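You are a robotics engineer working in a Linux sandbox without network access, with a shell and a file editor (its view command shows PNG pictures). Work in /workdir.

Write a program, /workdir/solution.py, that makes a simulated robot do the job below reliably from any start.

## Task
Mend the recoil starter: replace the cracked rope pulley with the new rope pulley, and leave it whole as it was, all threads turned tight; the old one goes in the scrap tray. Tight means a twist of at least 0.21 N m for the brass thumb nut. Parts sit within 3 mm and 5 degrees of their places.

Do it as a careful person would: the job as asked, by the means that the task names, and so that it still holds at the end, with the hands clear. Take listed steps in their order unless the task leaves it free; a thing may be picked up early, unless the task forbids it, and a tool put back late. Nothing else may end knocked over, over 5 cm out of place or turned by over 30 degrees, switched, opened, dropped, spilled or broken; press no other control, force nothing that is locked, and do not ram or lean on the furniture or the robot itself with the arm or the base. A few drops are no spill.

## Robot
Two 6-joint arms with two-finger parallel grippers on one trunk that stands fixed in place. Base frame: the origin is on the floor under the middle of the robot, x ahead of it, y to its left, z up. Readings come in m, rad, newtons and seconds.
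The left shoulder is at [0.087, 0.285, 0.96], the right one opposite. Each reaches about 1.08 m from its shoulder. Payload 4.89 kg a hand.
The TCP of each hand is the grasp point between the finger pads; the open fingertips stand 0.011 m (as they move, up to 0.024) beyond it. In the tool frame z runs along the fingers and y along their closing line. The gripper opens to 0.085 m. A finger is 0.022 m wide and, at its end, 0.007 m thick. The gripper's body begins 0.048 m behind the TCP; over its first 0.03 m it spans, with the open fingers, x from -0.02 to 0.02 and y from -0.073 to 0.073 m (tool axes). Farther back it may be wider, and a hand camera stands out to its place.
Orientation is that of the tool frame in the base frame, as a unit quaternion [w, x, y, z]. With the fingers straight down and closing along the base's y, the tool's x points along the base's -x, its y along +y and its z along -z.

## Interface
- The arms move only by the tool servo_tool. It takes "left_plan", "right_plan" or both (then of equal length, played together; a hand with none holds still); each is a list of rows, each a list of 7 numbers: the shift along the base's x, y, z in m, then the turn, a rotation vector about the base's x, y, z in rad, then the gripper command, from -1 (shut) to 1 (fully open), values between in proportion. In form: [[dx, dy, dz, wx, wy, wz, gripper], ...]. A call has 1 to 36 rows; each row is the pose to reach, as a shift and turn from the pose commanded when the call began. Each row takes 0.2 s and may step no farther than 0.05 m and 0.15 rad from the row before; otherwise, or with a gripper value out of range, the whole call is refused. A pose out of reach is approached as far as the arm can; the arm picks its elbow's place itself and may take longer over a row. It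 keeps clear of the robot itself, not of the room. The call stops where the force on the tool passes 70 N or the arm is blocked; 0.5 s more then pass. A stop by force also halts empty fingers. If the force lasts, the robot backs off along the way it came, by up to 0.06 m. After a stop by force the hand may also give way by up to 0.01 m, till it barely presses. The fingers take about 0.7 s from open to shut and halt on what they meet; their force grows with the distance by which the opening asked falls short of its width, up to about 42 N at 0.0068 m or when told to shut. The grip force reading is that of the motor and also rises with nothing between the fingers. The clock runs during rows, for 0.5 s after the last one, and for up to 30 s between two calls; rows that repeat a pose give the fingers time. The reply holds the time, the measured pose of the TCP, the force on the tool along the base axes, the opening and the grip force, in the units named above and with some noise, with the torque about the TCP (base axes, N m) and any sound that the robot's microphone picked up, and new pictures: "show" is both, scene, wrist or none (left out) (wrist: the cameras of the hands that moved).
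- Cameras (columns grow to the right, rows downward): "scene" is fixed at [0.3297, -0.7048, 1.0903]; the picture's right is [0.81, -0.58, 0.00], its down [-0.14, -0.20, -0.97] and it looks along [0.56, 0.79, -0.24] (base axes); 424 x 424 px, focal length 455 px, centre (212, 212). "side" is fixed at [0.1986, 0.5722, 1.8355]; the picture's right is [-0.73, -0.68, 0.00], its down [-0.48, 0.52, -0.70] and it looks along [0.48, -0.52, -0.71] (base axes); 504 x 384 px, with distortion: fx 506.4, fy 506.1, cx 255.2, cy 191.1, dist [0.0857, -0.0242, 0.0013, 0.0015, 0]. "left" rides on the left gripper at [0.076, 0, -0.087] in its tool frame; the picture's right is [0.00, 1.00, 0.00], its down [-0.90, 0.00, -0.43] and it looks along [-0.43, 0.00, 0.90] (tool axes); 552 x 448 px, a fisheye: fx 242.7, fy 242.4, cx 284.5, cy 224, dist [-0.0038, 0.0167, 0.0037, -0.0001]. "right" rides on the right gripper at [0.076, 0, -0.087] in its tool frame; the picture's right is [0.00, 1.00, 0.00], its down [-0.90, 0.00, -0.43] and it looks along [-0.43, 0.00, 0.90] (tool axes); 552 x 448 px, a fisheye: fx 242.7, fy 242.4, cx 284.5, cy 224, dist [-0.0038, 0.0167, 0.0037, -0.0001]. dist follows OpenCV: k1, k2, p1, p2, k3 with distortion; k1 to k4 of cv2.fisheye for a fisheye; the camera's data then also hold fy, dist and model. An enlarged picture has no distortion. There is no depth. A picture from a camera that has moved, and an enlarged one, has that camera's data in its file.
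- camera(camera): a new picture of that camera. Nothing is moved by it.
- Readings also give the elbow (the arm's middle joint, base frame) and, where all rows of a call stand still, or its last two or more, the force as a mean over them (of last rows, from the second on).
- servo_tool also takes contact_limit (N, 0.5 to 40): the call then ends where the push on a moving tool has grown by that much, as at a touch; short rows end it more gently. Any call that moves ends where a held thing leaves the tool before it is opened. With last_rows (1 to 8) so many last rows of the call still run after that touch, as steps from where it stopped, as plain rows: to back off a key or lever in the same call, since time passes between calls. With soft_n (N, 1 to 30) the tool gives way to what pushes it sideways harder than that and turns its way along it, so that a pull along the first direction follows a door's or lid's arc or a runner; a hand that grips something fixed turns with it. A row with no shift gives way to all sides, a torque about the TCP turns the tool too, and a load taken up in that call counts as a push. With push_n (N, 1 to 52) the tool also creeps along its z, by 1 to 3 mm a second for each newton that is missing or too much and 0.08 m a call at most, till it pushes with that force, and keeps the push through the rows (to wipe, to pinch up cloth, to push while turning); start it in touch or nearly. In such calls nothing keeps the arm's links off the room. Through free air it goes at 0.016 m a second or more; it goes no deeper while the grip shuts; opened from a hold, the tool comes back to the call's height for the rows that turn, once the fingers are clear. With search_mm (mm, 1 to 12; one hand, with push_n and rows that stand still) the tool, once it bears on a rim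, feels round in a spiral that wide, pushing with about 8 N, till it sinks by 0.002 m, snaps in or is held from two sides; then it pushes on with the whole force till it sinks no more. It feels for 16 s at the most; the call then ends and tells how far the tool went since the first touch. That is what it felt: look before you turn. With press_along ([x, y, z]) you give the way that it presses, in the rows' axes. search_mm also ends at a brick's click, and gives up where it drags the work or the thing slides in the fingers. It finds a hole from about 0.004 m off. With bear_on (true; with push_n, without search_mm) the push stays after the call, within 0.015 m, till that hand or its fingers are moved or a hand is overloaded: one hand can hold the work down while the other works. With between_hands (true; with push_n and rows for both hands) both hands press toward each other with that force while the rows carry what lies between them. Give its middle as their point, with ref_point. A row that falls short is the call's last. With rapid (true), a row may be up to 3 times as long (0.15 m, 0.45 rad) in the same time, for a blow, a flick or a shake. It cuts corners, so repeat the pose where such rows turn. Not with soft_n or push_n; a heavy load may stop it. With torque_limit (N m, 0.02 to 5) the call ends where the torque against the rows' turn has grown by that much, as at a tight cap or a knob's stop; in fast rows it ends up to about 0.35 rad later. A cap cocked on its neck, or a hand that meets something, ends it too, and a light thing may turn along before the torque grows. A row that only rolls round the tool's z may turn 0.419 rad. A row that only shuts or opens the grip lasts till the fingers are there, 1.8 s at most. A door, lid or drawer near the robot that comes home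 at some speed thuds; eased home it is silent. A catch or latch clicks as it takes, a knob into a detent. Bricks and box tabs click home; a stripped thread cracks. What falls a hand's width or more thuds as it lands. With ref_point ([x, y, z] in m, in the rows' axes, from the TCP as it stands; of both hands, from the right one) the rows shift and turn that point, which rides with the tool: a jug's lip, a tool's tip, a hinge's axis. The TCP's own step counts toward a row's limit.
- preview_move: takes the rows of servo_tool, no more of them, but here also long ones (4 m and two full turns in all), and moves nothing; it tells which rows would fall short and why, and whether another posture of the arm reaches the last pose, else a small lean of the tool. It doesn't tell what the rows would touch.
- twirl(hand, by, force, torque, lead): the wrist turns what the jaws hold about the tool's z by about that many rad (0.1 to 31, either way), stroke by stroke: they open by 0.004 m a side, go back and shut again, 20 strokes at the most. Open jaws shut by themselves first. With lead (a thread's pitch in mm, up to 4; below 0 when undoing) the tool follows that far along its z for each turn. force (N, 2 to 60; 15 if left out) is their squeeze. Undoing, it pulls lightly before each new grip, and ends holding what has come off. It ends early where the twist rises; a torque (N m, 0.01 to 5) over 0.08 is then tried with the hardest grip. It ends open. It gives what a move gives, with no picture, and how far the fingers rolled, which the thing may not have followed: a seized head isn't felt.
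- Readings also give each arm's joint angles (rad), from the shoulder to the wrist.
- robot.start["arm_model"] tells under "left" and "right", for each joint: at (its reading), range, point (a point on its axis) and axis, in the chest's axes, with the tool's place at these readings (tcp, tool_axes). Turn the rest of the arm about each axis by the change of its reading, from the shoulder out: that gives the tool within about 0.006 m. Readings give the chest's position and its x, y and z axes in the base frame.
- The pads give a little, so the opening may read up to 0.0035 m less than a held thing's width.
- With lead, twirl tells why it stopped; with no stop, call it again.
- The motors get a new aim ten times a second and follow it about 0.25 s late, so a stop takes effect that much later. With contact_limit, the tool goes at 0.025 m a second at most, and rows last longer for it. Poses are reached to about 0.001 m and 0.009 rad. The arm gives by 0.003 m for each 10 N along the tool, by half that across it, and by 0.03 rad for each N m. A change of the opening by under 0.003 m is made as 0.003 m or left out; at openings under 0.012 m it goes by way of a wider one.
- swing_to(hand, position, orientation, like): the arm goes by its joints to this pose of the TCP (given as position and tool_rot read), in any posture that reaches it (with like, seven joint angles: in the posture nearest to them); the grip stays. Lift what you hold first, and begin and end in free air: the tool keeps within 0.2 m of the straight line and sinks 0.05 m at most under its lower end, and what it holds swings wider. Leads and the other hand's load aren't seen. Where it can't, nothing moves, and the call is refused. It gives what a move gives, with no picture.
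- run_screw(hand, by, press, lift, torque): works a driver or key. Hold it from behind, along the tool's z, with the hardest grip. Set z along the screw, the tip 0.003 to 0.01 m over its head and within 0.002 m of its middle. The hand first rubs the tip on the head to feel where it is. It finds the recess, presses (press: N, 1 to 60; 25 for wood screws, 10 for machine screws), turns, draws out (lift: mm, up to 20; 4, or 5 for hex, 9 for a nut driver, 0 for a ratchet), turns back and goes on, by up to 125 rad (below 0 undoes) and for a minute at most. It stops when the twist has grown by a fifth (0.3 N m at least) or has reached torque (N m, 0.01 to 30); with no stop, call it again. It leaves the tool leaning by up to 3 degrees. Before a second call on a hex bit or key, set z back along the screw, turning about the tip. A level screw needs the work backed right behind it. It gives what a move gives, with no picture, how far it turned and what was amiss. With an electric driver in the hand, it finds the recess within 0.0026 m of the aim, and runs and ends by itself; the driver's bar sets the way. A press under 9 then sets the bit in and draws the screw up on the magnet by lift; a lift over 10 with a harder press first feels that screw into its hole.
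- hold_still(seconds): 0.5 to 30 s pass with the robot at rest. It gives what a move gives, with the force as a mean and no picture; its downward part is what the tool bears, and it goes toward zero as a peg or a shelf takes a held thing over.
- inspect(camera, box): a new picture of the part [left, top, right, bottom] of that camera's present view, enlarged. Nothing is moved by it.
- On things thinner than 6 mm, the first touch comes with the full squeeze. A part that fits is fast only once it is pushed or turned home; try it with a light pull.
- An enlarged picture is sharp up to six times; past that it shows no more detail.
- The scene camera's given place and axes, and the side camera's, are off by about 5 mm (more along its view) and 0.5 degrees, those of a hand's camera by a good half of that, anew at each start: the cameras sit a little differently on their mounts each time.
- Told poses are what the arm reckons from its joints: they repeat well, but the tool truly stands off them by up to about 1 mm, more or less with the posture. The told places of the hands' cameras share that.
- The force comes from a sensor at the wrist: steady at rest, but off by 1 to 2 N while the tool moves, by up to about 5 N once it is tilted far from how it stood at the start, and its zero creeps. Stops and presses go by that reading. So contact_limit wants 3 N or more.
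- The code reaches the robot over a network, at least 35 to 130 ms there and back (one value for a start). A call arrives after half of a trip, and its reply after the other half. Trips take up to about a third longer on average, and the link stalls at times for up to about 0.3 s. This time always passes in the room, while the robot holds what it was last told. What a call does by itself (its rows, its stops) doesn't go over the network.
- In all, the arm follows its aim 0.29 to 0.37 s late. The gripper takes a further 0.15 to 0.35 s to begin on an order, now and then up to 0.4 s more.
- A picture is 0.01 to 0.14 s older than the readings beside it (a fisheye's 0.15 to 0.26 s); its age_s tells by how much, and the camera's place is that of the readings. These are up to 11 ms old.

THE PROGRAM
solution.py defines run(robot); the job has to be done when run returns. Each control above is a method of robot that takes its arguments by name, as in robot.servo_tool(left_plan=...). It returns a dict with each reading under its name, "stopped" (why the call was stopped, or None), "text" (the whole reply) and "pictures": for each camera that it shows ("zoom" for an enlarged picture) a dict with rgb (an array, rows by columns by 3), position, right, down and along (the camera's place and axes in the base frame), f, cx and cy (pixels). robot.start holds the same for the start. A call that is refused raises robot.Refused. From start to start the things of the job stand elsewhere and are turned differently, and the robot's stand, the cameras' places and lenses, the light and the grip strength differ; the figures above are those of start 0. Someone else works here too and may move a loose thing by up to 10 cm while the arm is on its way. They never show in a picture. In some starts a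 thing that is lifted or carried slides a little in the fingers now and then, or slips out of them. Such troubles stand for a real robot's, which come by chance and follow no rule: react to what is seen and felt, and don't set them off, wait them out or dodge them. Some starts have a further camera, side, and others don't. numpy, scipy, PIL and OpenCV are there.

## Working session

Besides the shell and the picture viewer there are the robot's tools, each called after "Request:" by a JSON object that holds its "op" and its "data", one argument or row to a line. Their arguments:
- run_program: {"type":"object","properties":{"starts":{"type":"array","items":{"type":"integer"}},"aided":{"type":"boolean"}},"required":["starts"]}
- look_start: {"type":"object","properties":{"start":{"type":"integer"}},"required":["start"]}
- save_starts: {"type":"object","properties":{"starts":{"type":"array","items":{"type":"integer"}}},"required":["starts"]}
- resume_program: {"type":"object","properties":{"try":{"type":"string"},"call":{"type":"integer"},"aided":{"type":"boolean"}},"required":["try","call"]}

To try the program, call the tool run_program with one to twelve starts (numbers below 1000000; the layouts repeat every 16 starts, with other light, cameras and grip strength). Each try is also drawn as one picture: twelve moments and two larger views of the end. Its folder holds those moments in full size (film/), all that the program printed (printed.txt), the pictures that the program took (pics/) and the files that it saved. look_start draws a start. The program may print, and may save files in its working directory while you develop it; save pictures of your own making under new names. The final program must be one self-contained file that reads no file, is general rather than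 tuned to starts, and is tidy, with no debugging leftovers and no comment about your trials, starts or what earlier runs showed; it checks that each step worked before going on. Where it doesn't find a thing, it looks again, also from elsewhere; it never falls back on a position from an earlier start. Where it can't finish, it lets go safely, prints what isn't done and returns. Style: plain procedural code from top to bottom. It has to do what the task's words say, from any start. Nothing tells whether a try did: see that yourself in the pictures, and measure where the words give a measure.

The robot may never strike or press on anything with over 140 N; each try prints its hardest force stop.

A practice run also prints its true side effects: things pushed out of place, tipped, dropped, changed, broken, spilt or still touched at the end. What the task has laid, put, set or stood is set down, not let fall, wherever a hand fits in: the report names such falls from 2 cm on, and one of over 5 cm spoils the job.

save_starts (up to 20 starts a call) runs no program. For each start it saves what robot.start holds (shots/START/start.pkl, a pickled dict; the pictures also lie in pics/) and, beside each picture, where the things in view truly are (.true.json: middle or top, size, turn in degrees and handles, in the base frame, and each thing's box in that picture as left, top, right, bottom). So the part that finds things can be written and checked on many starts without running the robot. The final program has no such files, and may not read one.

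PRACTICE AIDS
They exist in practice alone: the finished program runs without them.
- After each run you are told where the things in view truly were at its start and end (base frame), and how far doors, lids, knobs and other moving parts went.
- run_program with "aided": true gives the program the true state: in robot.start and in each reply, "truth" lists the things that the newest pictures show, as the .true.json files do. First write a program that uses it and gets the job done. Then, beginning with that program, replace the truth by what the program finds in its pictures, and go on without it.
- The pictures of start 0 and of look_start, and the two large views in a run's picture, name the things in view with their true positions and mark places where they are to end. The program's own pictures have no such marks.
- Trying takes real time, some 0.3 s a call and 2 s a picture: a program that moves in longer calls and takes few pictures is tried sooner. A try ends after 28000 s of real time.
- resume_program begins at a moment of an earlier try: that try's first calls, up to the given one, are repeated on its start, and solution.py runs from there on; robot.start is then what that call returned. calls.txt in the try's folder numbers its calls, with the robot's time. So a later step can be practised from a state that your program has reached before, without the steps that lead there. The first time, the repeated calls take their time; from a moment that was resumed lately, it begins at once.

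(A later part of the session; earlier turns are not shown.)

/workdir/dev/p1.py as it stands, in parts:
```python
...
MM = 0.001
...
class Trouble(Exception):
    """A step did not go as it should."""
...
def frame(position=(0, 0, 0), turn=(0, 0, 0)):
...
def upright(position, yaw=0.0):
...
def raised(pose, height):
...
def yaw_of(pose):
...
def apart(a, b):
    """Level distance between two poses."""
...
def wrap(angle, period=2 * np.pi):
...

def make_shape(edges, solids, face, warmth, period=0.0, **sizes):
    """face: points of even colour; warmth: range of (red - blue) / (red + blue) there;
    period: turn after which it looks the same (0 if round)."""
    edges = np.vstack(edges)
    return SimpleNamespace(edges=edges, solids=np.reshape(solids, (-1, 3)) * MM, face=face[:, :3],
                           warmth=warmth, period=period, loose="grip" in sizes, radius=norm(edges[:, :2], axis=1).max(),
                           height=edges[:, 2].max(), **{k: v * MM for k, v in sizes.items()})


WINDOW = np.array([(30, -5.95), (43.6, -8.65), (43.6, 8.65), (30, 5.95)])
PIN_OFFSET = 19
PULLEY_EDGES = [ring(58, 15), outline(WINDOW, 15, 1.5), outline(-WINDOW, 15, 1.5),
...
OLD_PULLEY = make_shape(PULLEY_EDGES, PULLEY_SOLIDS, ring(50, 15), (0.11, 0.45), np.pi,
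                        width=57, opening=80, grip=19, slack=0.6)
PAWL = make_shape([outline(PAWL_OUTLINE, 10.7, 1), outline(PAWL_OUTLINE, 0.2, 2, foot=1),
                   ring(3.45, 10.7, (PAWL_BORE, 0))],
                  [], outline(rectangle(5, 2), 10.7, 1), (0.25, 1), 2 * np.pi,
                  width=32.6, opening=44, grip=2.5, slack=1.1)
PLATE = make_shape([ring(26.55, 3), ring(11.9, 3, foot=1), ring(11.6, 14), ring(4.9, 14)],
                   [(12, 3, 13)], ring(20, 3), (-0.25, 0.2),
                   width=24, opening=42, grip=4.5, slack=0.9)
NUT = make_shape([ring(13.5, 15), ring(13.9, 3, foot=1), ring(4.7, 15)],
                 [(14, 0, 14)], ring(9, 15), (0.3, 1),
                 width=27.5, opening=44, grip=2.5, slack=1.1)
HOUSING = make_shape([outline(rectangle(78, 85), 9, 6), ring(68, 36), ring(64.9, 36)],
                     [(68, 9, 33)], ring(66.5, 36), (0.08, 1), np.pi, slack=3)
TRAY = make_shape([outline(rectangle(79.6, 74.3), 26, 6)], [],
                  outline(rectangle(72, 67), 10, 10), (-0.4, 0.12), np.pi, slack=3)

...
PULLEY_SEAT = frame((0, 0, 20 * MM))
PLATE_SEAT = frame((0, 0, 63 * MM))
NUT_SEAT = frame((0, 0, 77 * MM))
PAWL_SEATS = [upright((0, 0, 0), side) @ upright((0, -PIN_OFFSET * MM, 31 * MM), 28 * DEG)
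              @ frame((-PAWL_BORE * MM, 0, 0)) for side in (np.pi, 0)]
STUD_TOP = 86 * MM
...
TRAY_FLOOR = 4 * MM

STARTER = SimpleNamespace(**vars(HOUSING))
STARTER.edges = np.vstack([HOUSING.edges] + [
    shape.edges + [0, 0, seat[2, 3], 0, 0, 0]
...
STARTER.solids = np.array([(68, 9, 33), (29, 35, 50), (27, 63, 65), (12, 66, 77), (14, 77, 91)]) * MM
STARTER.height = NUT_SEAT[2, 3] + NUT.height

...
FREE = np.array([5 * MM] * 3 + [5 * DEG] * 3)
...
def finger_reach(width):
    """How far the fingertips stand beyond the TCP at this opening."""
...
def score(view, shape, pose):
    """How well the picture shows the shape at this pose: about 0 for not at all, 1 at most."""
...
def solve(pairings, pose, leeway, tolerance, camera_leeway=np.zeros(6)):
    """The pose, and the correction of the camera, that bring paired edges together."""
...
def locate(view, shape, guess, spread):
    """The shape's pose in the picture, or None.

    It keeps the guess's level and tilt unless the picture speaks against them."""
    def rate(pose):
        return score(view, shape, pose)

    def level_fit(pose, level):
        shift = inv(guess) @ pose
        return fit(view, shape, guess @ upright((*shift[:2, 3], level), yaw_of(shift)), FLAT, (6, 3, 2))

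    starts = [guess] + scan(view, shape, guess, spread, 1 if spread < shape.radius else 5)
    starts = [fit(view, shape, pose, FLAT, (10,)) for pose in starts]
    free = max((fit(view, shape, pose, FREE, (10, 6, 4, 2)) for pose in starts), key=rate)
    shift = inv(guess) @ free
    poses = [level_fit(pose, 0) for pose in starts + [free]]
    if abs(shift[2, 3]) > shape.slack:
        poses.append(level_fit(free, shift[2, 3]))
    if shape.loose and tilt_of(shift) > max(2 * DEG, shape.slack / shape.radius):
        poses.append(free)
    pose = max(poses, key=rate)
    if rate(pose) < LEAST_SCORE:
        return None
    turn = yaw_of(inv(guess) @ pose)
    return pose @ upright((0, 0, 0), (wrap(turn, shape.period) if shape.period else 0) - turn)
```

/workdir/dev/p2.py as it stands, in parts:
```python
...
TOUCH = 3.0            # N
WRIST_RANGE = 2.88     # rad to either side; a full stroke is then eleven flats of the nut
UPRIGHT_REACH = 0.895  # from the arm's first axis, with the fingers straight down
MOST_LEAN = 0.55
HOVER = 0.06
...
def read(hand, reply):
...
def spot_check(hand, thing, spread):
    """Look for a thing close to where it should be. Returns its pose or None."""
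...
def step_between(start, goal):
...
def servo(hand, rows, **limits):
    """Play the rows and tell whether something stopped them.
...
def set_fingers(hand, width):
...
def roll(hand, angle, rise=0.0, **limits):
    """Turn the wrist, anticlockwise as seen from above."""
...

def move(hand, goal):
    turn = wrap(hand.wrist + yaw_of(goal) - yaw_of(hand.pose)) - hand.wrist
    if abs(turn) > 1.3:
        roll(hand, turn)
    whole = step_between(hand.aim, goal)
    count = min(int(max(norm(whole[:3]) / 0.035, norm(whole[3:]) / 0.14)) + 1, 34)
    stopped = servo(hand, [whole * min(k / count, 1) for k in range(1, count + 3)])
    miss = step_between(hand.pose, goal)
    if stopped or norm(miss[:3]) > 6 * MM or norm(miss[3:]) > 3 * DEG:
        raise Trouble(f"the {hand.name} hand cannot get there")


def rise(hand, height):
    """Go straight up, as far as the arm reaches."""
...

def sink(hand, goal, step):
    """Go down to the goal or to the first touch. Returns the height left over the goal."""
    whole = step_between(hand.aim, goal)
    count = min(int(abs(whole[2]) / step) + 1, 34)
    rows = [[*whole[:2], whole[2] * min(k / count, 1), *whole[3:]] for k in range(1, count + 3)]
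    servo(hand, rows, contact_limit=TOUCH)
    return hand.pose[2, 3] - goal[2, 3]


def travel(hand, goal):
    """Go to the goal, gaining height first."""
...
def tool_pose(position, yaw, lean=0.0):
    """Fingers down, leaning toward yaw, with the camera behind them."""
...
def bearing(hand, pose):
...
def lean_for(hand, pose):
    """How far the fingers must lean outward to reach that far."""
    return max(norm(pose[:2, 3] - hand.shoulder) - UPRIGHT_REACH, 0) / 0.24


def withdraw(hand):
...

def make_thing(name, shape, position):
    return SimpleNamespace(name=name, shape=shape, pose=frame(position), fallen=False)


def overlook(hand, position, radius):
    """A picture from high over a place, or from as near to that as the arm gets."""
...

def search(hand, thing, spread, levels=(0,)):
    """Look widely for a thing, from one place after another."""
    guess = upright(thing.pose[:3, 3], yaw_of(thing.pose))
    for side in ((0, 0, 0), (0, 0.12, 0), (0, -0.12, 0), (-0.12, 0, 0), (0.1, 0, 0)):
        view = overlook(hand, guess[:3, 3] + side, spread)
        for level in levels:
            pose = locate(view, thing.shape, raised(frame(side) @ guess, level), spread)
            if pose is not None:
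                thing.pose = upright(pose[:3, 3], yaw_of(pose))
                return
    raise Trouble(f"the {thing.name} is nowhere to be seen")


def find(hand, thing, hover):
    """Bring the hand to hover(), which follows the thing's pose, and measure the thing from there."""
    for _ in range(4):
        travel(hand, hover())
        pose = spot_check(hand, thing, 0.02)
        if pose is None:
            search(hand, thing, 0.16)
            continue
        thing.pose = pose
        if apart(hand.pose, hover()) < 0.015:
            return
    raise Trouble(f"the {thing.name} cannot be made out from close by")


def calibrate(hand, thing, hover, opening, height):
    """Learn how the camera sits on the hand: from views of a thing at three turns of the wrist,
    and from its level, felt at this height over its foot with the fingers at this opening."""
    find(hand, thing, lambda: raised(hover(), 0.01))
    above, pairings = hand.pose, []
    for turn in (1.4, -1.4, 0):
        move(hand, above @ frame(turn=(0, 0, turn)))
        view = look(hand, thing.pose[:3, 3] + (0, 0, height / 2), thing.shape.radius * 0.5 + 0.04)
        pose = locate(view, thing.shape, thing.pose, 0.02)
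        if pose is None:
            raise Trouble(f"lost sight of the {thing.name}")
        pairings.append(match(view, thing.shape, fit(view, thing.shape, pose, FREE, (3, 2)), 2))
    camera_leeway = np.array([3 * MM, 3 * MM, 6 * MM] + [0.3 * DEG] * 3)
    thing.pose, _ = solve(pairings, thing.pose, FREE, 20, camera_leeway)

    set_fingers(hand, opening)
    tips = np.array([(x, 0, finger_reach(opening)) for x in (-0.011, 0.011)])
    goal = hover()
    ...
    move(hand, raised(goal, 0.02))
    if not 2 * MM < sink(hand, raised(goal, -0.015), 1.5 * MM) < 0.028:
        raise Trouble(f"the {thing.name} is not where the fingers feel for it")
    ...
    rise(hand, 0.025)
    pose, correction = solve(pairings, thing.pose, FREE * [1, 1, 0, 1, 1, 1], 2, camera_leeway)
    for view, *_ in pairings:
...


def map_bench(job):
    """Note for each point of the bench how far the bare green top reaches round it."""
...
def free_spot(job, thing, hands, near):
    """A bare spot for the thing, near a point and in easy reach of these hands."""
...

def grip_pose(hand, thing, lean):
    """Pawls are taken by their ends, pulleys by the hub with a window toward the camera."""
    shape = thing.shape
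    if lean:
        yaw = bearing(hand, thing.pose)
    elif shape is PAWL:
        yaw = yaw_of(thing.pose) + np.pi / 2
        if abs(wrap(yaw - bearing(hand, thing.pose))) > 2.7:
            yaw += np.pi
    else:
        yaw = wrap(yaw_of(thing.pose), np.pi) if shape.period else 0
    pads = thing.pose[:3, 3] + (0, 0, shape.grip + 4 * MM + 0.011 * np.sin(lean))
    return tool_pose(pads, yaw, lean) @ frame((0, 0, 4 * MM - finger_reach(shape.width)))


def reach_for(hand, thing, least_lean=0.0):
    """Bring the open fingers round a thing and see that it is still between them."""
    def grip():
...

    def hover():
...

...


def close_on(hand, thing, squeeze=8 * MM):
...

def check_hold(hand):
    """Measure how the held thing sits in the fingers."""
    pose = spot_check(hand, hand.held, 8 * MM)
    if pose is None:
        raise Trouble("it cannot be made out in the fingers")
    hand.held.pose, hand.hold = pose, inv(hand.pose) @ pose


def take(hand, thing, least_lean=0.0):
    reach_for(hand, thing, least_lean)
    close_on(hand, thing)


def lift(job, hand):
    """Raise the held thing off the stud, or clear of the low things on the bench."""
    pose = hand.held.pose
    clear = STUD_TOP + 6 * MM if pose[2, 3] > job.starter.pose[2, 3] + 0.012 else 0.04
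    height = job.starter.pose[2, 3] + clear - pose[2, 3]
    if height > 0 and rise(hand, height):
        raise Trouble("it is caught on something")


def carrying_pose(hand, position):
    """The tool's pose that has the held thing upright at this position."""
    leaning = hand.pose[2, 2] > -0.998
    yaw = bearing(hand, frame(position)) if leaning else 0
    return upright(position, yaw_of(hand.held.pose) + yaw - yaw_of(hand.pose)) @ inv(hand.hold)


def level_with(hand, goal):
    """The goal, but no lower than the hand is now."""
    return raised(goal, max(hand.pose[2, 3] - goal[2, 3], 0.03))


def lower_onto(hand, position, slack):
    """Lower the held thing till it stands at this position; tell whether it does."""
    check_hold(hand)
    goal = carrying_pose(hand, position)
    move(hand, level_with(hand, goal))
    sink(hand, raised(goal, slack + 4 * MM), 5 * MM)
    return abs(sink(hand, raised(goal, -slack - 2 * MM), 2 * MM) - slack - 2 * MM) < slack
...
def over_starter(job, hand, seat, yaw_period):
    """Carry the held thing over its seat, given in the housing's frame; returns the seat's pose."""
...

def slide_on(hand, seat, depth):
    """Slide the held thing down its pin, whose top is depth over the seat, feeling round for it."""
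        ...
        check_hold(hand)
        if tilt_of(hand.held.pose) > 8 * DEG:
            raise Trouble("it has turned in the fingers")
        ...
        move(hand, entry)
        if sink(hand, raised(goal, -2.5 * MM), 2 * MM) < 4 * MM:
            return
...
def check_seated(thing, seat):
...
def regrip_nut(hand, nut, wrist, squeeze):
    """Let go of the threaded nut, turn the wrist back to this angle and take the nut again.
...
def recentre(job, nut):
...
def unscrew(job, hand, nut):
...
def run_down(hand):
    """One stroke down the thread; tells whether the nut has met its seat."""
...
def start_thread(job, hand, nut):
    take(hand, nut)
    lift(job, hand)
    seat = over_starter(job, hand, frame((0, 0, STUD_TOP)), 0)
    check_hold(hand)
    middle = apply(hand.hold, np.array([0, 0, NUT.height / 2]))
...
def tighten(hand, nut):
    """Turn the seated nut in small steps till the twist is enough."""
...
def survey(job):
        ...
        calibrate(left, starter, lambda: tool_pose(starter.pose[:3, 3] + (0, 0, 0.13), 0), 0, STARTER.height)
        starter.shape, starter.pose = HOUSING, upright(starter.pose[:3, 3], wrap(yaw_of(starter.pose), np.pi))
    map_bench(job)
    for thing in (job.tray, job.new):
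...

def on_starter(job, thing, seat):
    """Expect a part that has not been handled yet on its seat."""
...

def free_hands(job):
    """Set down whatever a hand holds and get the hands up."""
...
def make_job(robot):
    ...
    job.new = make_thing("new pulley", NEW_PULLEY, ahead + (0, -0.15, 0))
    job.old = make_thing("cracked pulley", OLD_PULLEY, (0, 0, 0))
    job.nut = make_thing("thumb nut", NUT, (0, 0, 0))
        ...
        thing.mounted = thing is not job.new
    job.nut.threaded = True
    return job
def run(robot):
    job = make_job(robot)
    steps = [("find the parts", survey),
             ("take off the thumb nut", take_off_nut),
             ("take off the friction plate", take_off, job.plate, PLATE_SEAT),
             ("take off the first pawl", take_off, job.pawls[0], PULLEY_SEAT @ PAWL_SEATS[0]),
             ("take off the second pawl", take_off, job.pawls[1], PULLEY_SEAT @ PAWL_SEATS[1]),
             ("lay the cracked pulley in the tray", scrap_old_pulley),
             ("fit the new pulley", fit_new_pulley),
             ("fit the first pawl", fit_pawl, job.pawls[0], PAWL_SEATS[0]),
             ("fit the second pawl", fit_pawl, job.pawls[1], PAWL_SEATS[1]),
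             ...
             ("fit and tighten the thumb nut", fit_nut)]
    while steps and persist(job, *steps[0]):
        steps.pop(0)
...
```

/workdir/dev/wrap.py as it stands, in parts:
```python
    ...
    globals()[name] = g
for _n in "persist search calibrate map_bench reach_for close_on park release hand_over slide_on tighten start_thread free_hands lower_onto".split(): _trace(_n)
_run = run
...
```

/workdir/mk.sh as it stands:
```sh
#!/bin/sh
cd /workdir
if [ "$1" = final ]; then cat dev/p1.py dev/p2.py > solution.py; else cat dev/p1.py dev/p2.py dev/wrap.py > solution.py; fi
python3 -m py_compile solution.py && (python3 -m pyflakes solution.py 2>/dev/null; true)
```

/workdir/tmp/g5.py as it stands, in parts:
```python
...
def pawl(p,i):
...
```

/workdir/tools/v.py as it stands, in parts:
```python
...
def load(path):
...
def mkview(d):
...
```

```bash
cd /workdir && cp dev/p1.py dev/p1_v1.py && cp dev/p2.py dev/p2_v1.py && python3 - <<'EOF'
q=open('dev/p2.py').read()
def rep(a,b):
    global q
    assert q.count(a)==1,(a,q.count(a))
    q=q.replace(a,b)
def between(a,b,new):
    global q
    i=q.index(a); j=q.index(b,i)
    q=q[:i]+new+q[j:]
rep("UPRIGHT_REACH = 0.895","UPRIGHT_REACH = 0.905")
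rep("- UPRIGHT_REACH, 0) / 0.24","- UPRIGHT_REACH, 0) / 0.21")
rep('''def move(hand, goal):
    turn = wrap(hand.wrist + yaw_of(goal) - yaw_of(hand.pose)) - hand.wrist
    if abs(turn) > 1.3:
        roll(hand, turn)
    whole = step_between(hand.aim, goal)
    count = min(int(max(norm(whole[:3]) / 0.035, norm(whole[3:]) / 0.14)) + 1, 34)
    stopped = servo(hand, [whole * min(k / count, 1) for k in range(1, count + 3)])
''','''def move(hand, goal, step=0.035, floor=lambda position: 0):
    """Go straight to the goal, but nowhere lower than floor(position)."""
    turn = wrap(hand.wrist + yaw_of(goal) - yaw_of(hand.pose)) - hand.wrist
    if abs(turn) > 1.3:
        roll(hand, turn)
    start, whole = hand.aim[:3, 3], step_between(hand.aim, goal)
    count = min(int(max(norm(whole[:3]) / step, norm(whole[3:]) / 0.14)) + 1, 34)
    rows = [whole * min(k / count, 1) for k in range(1, count + 3)]
    for row in rows:
        row[2] = max(row[2], floor(start + row[:3]) - start[2])
    stopped = servo(hand, rows)
''')
between("def search(","def calibrate(",'''def search(hand, thing, spread, levels=(0,)):
    """Look widely for a thing, from one place after another."""
    guess = upright(thing.pose[:3, 3], yaw_of(thing.pose))
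    for side in ((0, 0, 0), (0, 0.12, 0), (0, -0.12, 0), (-0.12, 0, 0), (0.1, 0, 0)):
        view = overlook(hand, guess[:3, 3] + side, spread)
        for level in levels:
            pose = locate(view, thing.shape, raised(frame(side) @ guess, level), spread)
            if pose is not None:
                thing.pose = upright(pose[:3, 3], yaw_of(pose))
                return
    raise Trouble(f"the {thing.name} is nowhere to be seen")


def find(hand, thing, hover):
    """Bring the hand to hover(), which follows the thing's pose, and measure the thing from there."""
    for _ in range(4):
        travel(hand, hover())
        pose = spot_check(hand, thing, 0.02)
        if pose is None:
            search(hand, thing, 0.16)
            continue
        thing.pose = pose
        if apart(hand.pose, hover()) < 0.015:
            return
    raise Trouble(f"the {thing.name} cannot be made out from close by")


def find_from_above(hand, thing):
    def hover():
        lean = lean_for(hand, thing.pose)
        return tool_pose(thing.pose[:3, 3] + (0, 0, 0.145), bearing(hand, thing.pose) if lean else 0, lean)

    find(hand, thing, hover)


def confirm(hand, thing, spread):
    """Measure a thing again from where the hand is."""
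    pose = spot_check(hand, thing, spread)
    if pose is None:
        raise Trouble(f"the {thing.name} is not where it should be")
    thing.pose = pose


''')
rep('''    thing.pose, _ = solve(pairings, thing.pose, FREE, 20, camera_leeway)
''','''    leeway = FREE * [1, 1, 0, 1, 1, 1]
    thing.pose, _ = solve(pairings, thing.pose, leeway, 20, camera_leeway)
''')
rep('''    if not 2 * MM < sink(hand, raised(goal, -0.015), 1.5 * MM) < 0.028:''','''    if not 2 * MM < sink(hand, raised(goal, -0.018), 1.5 * MM) < 0.034:''')
rep("FREE * [1, 1, 0, 1, 1, 1], 2, camera_leeway)","leeway, 2, camera_leeway)")
between("def grip_pose(","def reach_for(",'''def grip_pose(hand, thing, lean):
    """Pawls are taken by their ends, pulleys by the hub with a window toward the camera."""
    shape, outward = thing.shape, bearing(hand, thing.pose)
    if shape is PAWL:
        yaw = yaw_of(thing.pose) + np.pi / 2
        if abs(wrap(yaw - outward)) > 2.7:
            yaw += np.pi
    elif lean:
        yaw = outward
    else:
        yaw = wrap(yaw_of(thing.pose), np.pi) if shape.period else 0
    pads = thing.pose[:3, 3] + (0, 0, shape.grip + 4 * MM + 0.011 * np.sin(lean))
    return tool_pose(pads, outward, lean) @ upright((0, 0, 4 * MM - finger_reach(shape.width)), outward - yaw)


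''')
between("def check_hold(","def slide_on(",'''def check_hold(hand):
    """Measure how the held thing sits in the fingers."""
    confirm(hand, hand.held, 8 * MM)
    hand.hold = inv(hand.pose) @ hand.held.pose


def take(hand, thing, least_lean=0.0):
    reach_for(hand, thing, least_lean)
    close_on(hand, thing)


def safe_level(job, thing, position):
    """The lowest level at which a carried thing clears all that stands round this position."""
    level = job.starter.pose[2, 3] + 0.018
    for other in job.parts + [job.tray, job.starter]:
        if other is not thing:
            distance = norm(position[:2] - other.pose[:2, 3]) - thing.shape.radius - 0.012
            for radius, height in other.shape.bulk:
                level = max(level, other.pose[2, 3] + height + 6 * MM - max(distance - radius, 0))
    return level


def carry(job, hand, pose):
    """Lift the held thing and bring it over this pose, keeping it just clear of what is below."""
    thing, goal = hand.held, pose @ inv(hand.hold)
    drop = hand.pose[2, 3] - thing.pose[2, 3]

    def floor(position):
        return safe_level(job, thing, position) + drop

    height = floor(hand.pose[:3, 3]) - hand.pose[2, 3]
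    if height > 2 * MM and rise(hand, height):
        raise Trouble("it is caught on something")
    move(hand, raised(goal, floor(goal[:3, 3]) - goal[2, 3]), 0.02, floor)


def carrying_pose(hand, position):
    """The held thing's pose at this position, upright and turned as suits the arm."""
    leaning = hand.pose[2, 2] > -0.998
    yaw = bearing(hand, frame(position)) if leaning else 0
    return upright(position, yaw_of(hand.held.pose) + yaw - yaw_of(hand.pose))


def lower_onto(hand, pose, slack):
    """Lower the held thing till it stands at this pose; tell whether it does."""
    check_hold(hand)
    goal = pose @ inv(hand.hold)
    sink(hand, raised(goal, slack + 4 * MM), 5 * MM)
    return abs(sink(hand, raised(goal, -slack - 2 * MM), 2 * MM) - slack - 2 * MM) < slack


def release(hand, level):
    """Let go, back off and see that the thing stands at this level as it was set."""
    thing, hand.held = hand.held, None
    set_fingers(hand, thing.shape.opening)
    rise(hand, HOVER)
    thing.pose = upright((*thing.pose[:2, 3], level), yaw_of(thing.pose))
    confirm(hand, thing, 0.015)


def park(job, hand, hands=()):
    """Set the held thing on the bench, on the hand's side or where all these hands reach it."""
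    thing = hand.held
    beside = hand is job.left and not hands
    near = job.starter.pose[:2, 3] + (-0.04, 0.15) if beside else thing.pose[:2, 3] * (1, 0.5)
    spot = carrying_pose(hand, free_spot(job, thing, hands or [hand], near))
    carry(job, hand, spot)
    if not lower_onto(hand, spot, 4 * MM):
        job.obstacles.append(make_thing("obstacle", NUT, spot[:3, 3]))
        raise Trouble("the spot on the bench is not free")
    release(hand, spot[2, 3])


def hand_over(job, thing, giver, taker):
    map_bench(job)
    withdraw(taker)
    take(giver, thing)
    park(job, giver, [giver, taker])
    withdraw(giver)


def fetch(job, thing, seat):
    """Take the thing and carry it over its seat, given in the housing's frame. Returns the seat."""
    hand, period = job.left, thing.shape.period

    def seat_pose():
        pose = job.starter.pose @ seat
        turn = yaw_of(thing.pose) - yaw_of(hand.pose) - yaw_of(pose)
        return pose @ upright((0, 0, 0), turn - wrap(turn, period) if period else turn)

    find_from_above(hand, job.starter)
    take(hand, thing)
    carry(job, hand, seat_pose())
    confirm(hand, job.starter, 8 * MM)
    return seat_pose()


''')
rep('''            move(hand, level_with(hand, goal))
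            sink(hand, entry, 5 * MM)''','''            move(hand, raised(goal, hand.pose[2, 3] - goal[2, 3]))
            sink(hand, entry, 5 * MM)''')
rep("def sink(hand, goal, step):","def sink(hand, goal, step, push=TOUCH):")
rep("servo(hand, rows, contact_limit=TOUCH)","servo(hand, rows, contact_limit=push)")
rep("if sink(hand, raised(goal, -2.5 * MM), 2 * MM) < 4 * MM:","if sink(hand, raised(goal, -3 * MM), 2 * MM, 5.0) < 4.5 * MM:")
rep('''    take(hand, nut)
    lift(job, hand)
    seat = over_starter(job, hand, frame((0, 0, STUD_TOP)), 0)
''','''    seat = fetch(job, nut, frame((0, 0, STUD_TOP)))
''')
rep('''        starter.shape, starter.pose = HOUSING, upright(starter.pose[:3, 3], wrap(yaw_of(starter.pose), np.pi))
''','''        starter.shape, starter.pose = HOUSING, upright(starter.pose[:3, 3], wrap(yaw_of(starter.pose), np.pi))
''')
between("def on_starter(","def free_hands(",'''def find_mounted(job, thing):
    """Measure the starter, and with it the parts that have not been taken off yet."""
    if thing in job.mounted:
        find_from_above(job.left, job.starter)
        for part in job.mounted:
            part.pose = job.starter.pose @ part.seat
        job.mounted.remove(thing)


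def take_off(job, thing):
    find_mounted(job, thing)
    if thing is job.nut and thing.threaded:
        unscrew(job, job.left, thing)
    else:
        take(job.left, thing)
    park(job, job.left)


def scrap_old_pulley(job):
    old, tray, hand, other = job.old, job.tray, job.left, job.right
    find_mounted(job, old)
    if lean_for(hand, tray.pose) > max(0.35, lean_for(other, tray.pose)):
        hand, other = other, hand
    if lean_for(hand, old.pose) > 0.35 or (hand is job.right and apart(old.pose, job.starter.pose) < 0.1):
        hand_over(job, old, other, hand)
    withdraw(other)
    find_from_above(hand, tray)
    take(hand, old, lean_for(hand, tray.pose))
    carry(job, hand, carrying_pose(hand, tray.pose[:3, 3]))
    confirm(hand, tray, 0.012)
    floor = carrying_pose(hand, tray.pose[:3, 3] + (0, 0, TRAY_FLOOR))
    if not lower_onto(hand, floor, 5 * MM):
        raise Trouble("it does not reach the tray's floor")
    release(hand, floor[2, 3])
    confirm(hand, tray, 0.012)
    if apart(tray.pose, old.pose) > 0.025:
        raise Trouble("it is not in the tray")


def fit_new_pulley(job):
    hand, new = job.left, job.new
    if lean_for(hand, new.pose) > 0:
        hand_over(job, new, job.right, hand)
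    withdraw(job.right)
    seat = fetch(job, new, PULLEY_SEAT)
    slide_on(hand, seat, PLATE_SEAT[2, 3] - PULLEY_SEAT[2, 3])
    release(hand, seat[2, 3])
    check_seated(new, seat)


def fit_pawl(job, pawl):
    hand, new = job.left, job.new
    fetch(job, pawl, pawl.seat)
    new.pose = job.starter.pose @ PULLEY_SEAT
    confirm(hand, new, 5 * MM)
    seat = new.pose @ inv(PULLEY_SEAT) @ pawl.seat
    slide_on(hand, seat, 9 * MM)
    release(hand, seat[2, 3])
    check_seated(pawl, seat)


def fit_plate(job):
    hand = job.left
    seat = fetch(job, job.plate, PLATE_SEAT)
    slide_on(hand, seat, STUD_TOP - PLATE_SEAT[2, 3])
    release(hand, seat[2, 3])
    check_seated(job.plate, seat)


def fit_nut(job):
    hand, nut = job.left, job.nut
    if nut.threaded:
        reach_for(hand, nut)
    else:
        start_thread(job, hand, nut)
    seat = job.starter.pose @ NUT_SEAT
    for _ in range(12):
        recentre(job, nut)
        regrip_nut(hand, nut, WRIST_RANGE, 5.5 * MM)
        if run_down(hand) and nut.pose[2, 3] < seat[2, 3] + 1.5 * MM:
            break
    else:
        raise Trouble("it does not run down to its seat")
    recentre(job, nut)
    tighten(hand, nut)
    release(hand, seat[2, 3])
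    check_seated(nut, seat)


''')
rep('''def make_thing(name, shape, position):
    return SimpleNamespace(name=name, shape=shape, pose=frame(position), fallen=False)''','''def make_thing(name, shape, position=(0, 0, 0), seat=None):
    return SimpleNamespace(name=name, shape=shape, pose=frame(position), seat=seat, fallen=False)''')
between('    job.old = make_thing("cracked','    job.nut.threaded = True','''    job.old = make_thing("cracked pulley", OLD_PULLEY, seat=PULLEY_SEAT)
    job.nut = make_thing("thumb nut", NUT, seat=NUT_SEAT)
    job.plate = make_thing("friction plate", PLATE, seat=PLATE_SEAT)
    job.pawls = [make_thing(f"{name} pawl", PAWL, seat=PULLEY_SEAT @ seat)
                 for name, seat in zip(("near", "far"), PAWL_SEATS)]
    job.mounted = [job.nut, job.plate, *job.pawls, job.old]
    job.parts = [job.new, *job.mounted]
''')
between('    steps = [("find the parts"','    while steps and','''    steps = [("find the parts", survey),
             *[(f"take off the {part.name}", take_off, part) for part in (job.nut, job.plate, *job.pawls)],
             ("lay the cracked pulley in the tray", scrap_old_pulley),
             ("fit the new pulley", fit_new_pulley),
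             *[(f"fit the {pawl.name}", fit_pawl, pawl) for pawl in job.pawls],
             ("fit the friction plate", fit_plate),
             ("fit and tighten the thumb nut", fit_nut)]
''')
open('dev/p2.py','w').write(q)

p=open('dev/p1.py').read()
def rep(a,b):
    global p
    assert p.count(a)==1,(a,p.count(a))
    p=p.replace(a,b)
i=p.index("def make_shape("); j=p.index("WINDOW =")
p=p[:i]+'''def make_shape(edges, solids, face, warmth, period=0.0, **sizes):
    """face: points of even colour; warmth: range of (red - blue) / (red + blue) there;
    period: turn after which it looks the same (0 if round)."""
    edges = np.vstack(edges)
    radius, height = norm(edges[:, :2], axis=1).max(), edges[:, 2].max()
    return SimpleNamespace(edges=edges, solids=np.reshape(solids, (-1, 3)) * MM, face=face[:, :3],
                           warmth=warmth, period=period, radius=radius, height=height,
                           bulk=[(radius, height)], **{k: v * MM for k, v in sizes.items()})


'''+p[j:]
rep("(0.08, 1), np.pi, slack=3)","(0.08, 1), np.pi, slack=np.inf)")
rep("(-0.4, 0.12), np.pi, slack=3)","(-0.4, 0.12), np.pi, slack=np.inf)")
rep("if shape.loose and tilt_of","if tilt_of")
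rep("STARTER = SimpleNamespace(**vars(HOUSING))\n","HOUSING.bulk = [(HOUSING.radius, 0.018), (0.07, HOUSING.height), (0.007, STUD_TOP)]\n\nSTARTER = SimpleNamespace(**vars(HOUSING))\n")
rep("STARTER.height = NUT_SEAT[2, 3] + NUT.height","STARTER.height, STARTER.slack = NUT_SEAT[2, 3] + NUT.height, 3 * MM")
open('dev/p1.py','w').write(p)
EOF
grep -n "mounted\|level_with\|lift(" dev/p2.py; sed -i 's/start_thread free_hands/start_thread carry free_hands/' dev/wrap.py; ./mk.sh
```

```text
549:def find_mounted(job, thing):
551:    if thing in job.mounted:
553:        for part in job.mounted:
555:        job.mounted.remove(thing)
559:    find_mounted(job, thing)
569:    find_mounted(job, old)
681:    job.mounted = [job.nut, job.plate, *job.pawls, job.old]
682:    job.parts = [job.new, *job.mounted]
```

```bash
cd /workdir && ./mk.sh && export OMP_NUM_THREADS=1 && cat > /tmp/a.py <<'EOF'
import sys,glob; sys.path[:0]=['dev','tools']
from v import *
for p in sorted(glob.glob('runs/019_start*')):
    D=load(p); z=[d.guess[2,3] for d in D if d.shape=='TRAY'][0]; out=[]
    for d in D:
        if d.shape=='TRAY':
            g=d.guess.copy(); g[2,3]=z; v=mkview(d); P=locate(v,TRAY,g,d.spread); t=d.truth
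            out.append('None' if P is None else '(%.0f %.0f s%.2f)'%(P[0,3]*1000-t['centre'][0]*1000,P[1,3]*1000-t['centre'][1]*1000,score(v,TRAY,P)) if t else '?')
    print(p[9:],*out)
EOF
python3 /tmp/a.py
```

```text
start1 (-15 -1 s0.84) (3 6 s0.79) (-2 1 s0.92) (-3 1 s0.96)
start10 (-5 2 s0.95) (-2 -1 s0.93) (-1 -1 s0.94)
start11 (-2 4 s0.95) (1 -0 s0.88) (1 -0 s0.77)
start15 (-2 1 s0.93)
start2 (-3 6 s0.93) (2 -1 s0.88) (1 -0 s0.91)
start3 (-1 -1 s0.94)
start4 (2 -2 s0.93) (3 0 s0.81) (-0 0 s0.92)
start5 (-5 -11 s0.91) (-2 -14 s0.54) (3 0 s0.89) (1 0 s0.91) (0 1 s0.90)
start6 (4 -5 s0.94) (2 1 s0.95) (0 1 s0.90)
start7 (-12 -6 s0.80) (-10 -5 s0.55) (2 -4 s0.76) (-3 -2 s0.88)
start8 (1 -2 s0.94) (0 -2 s0.89) (-1 -1 s0.92)
start9 (-5 3 s0.94) (0 1 s0.91) (1 1 s0.91)
```

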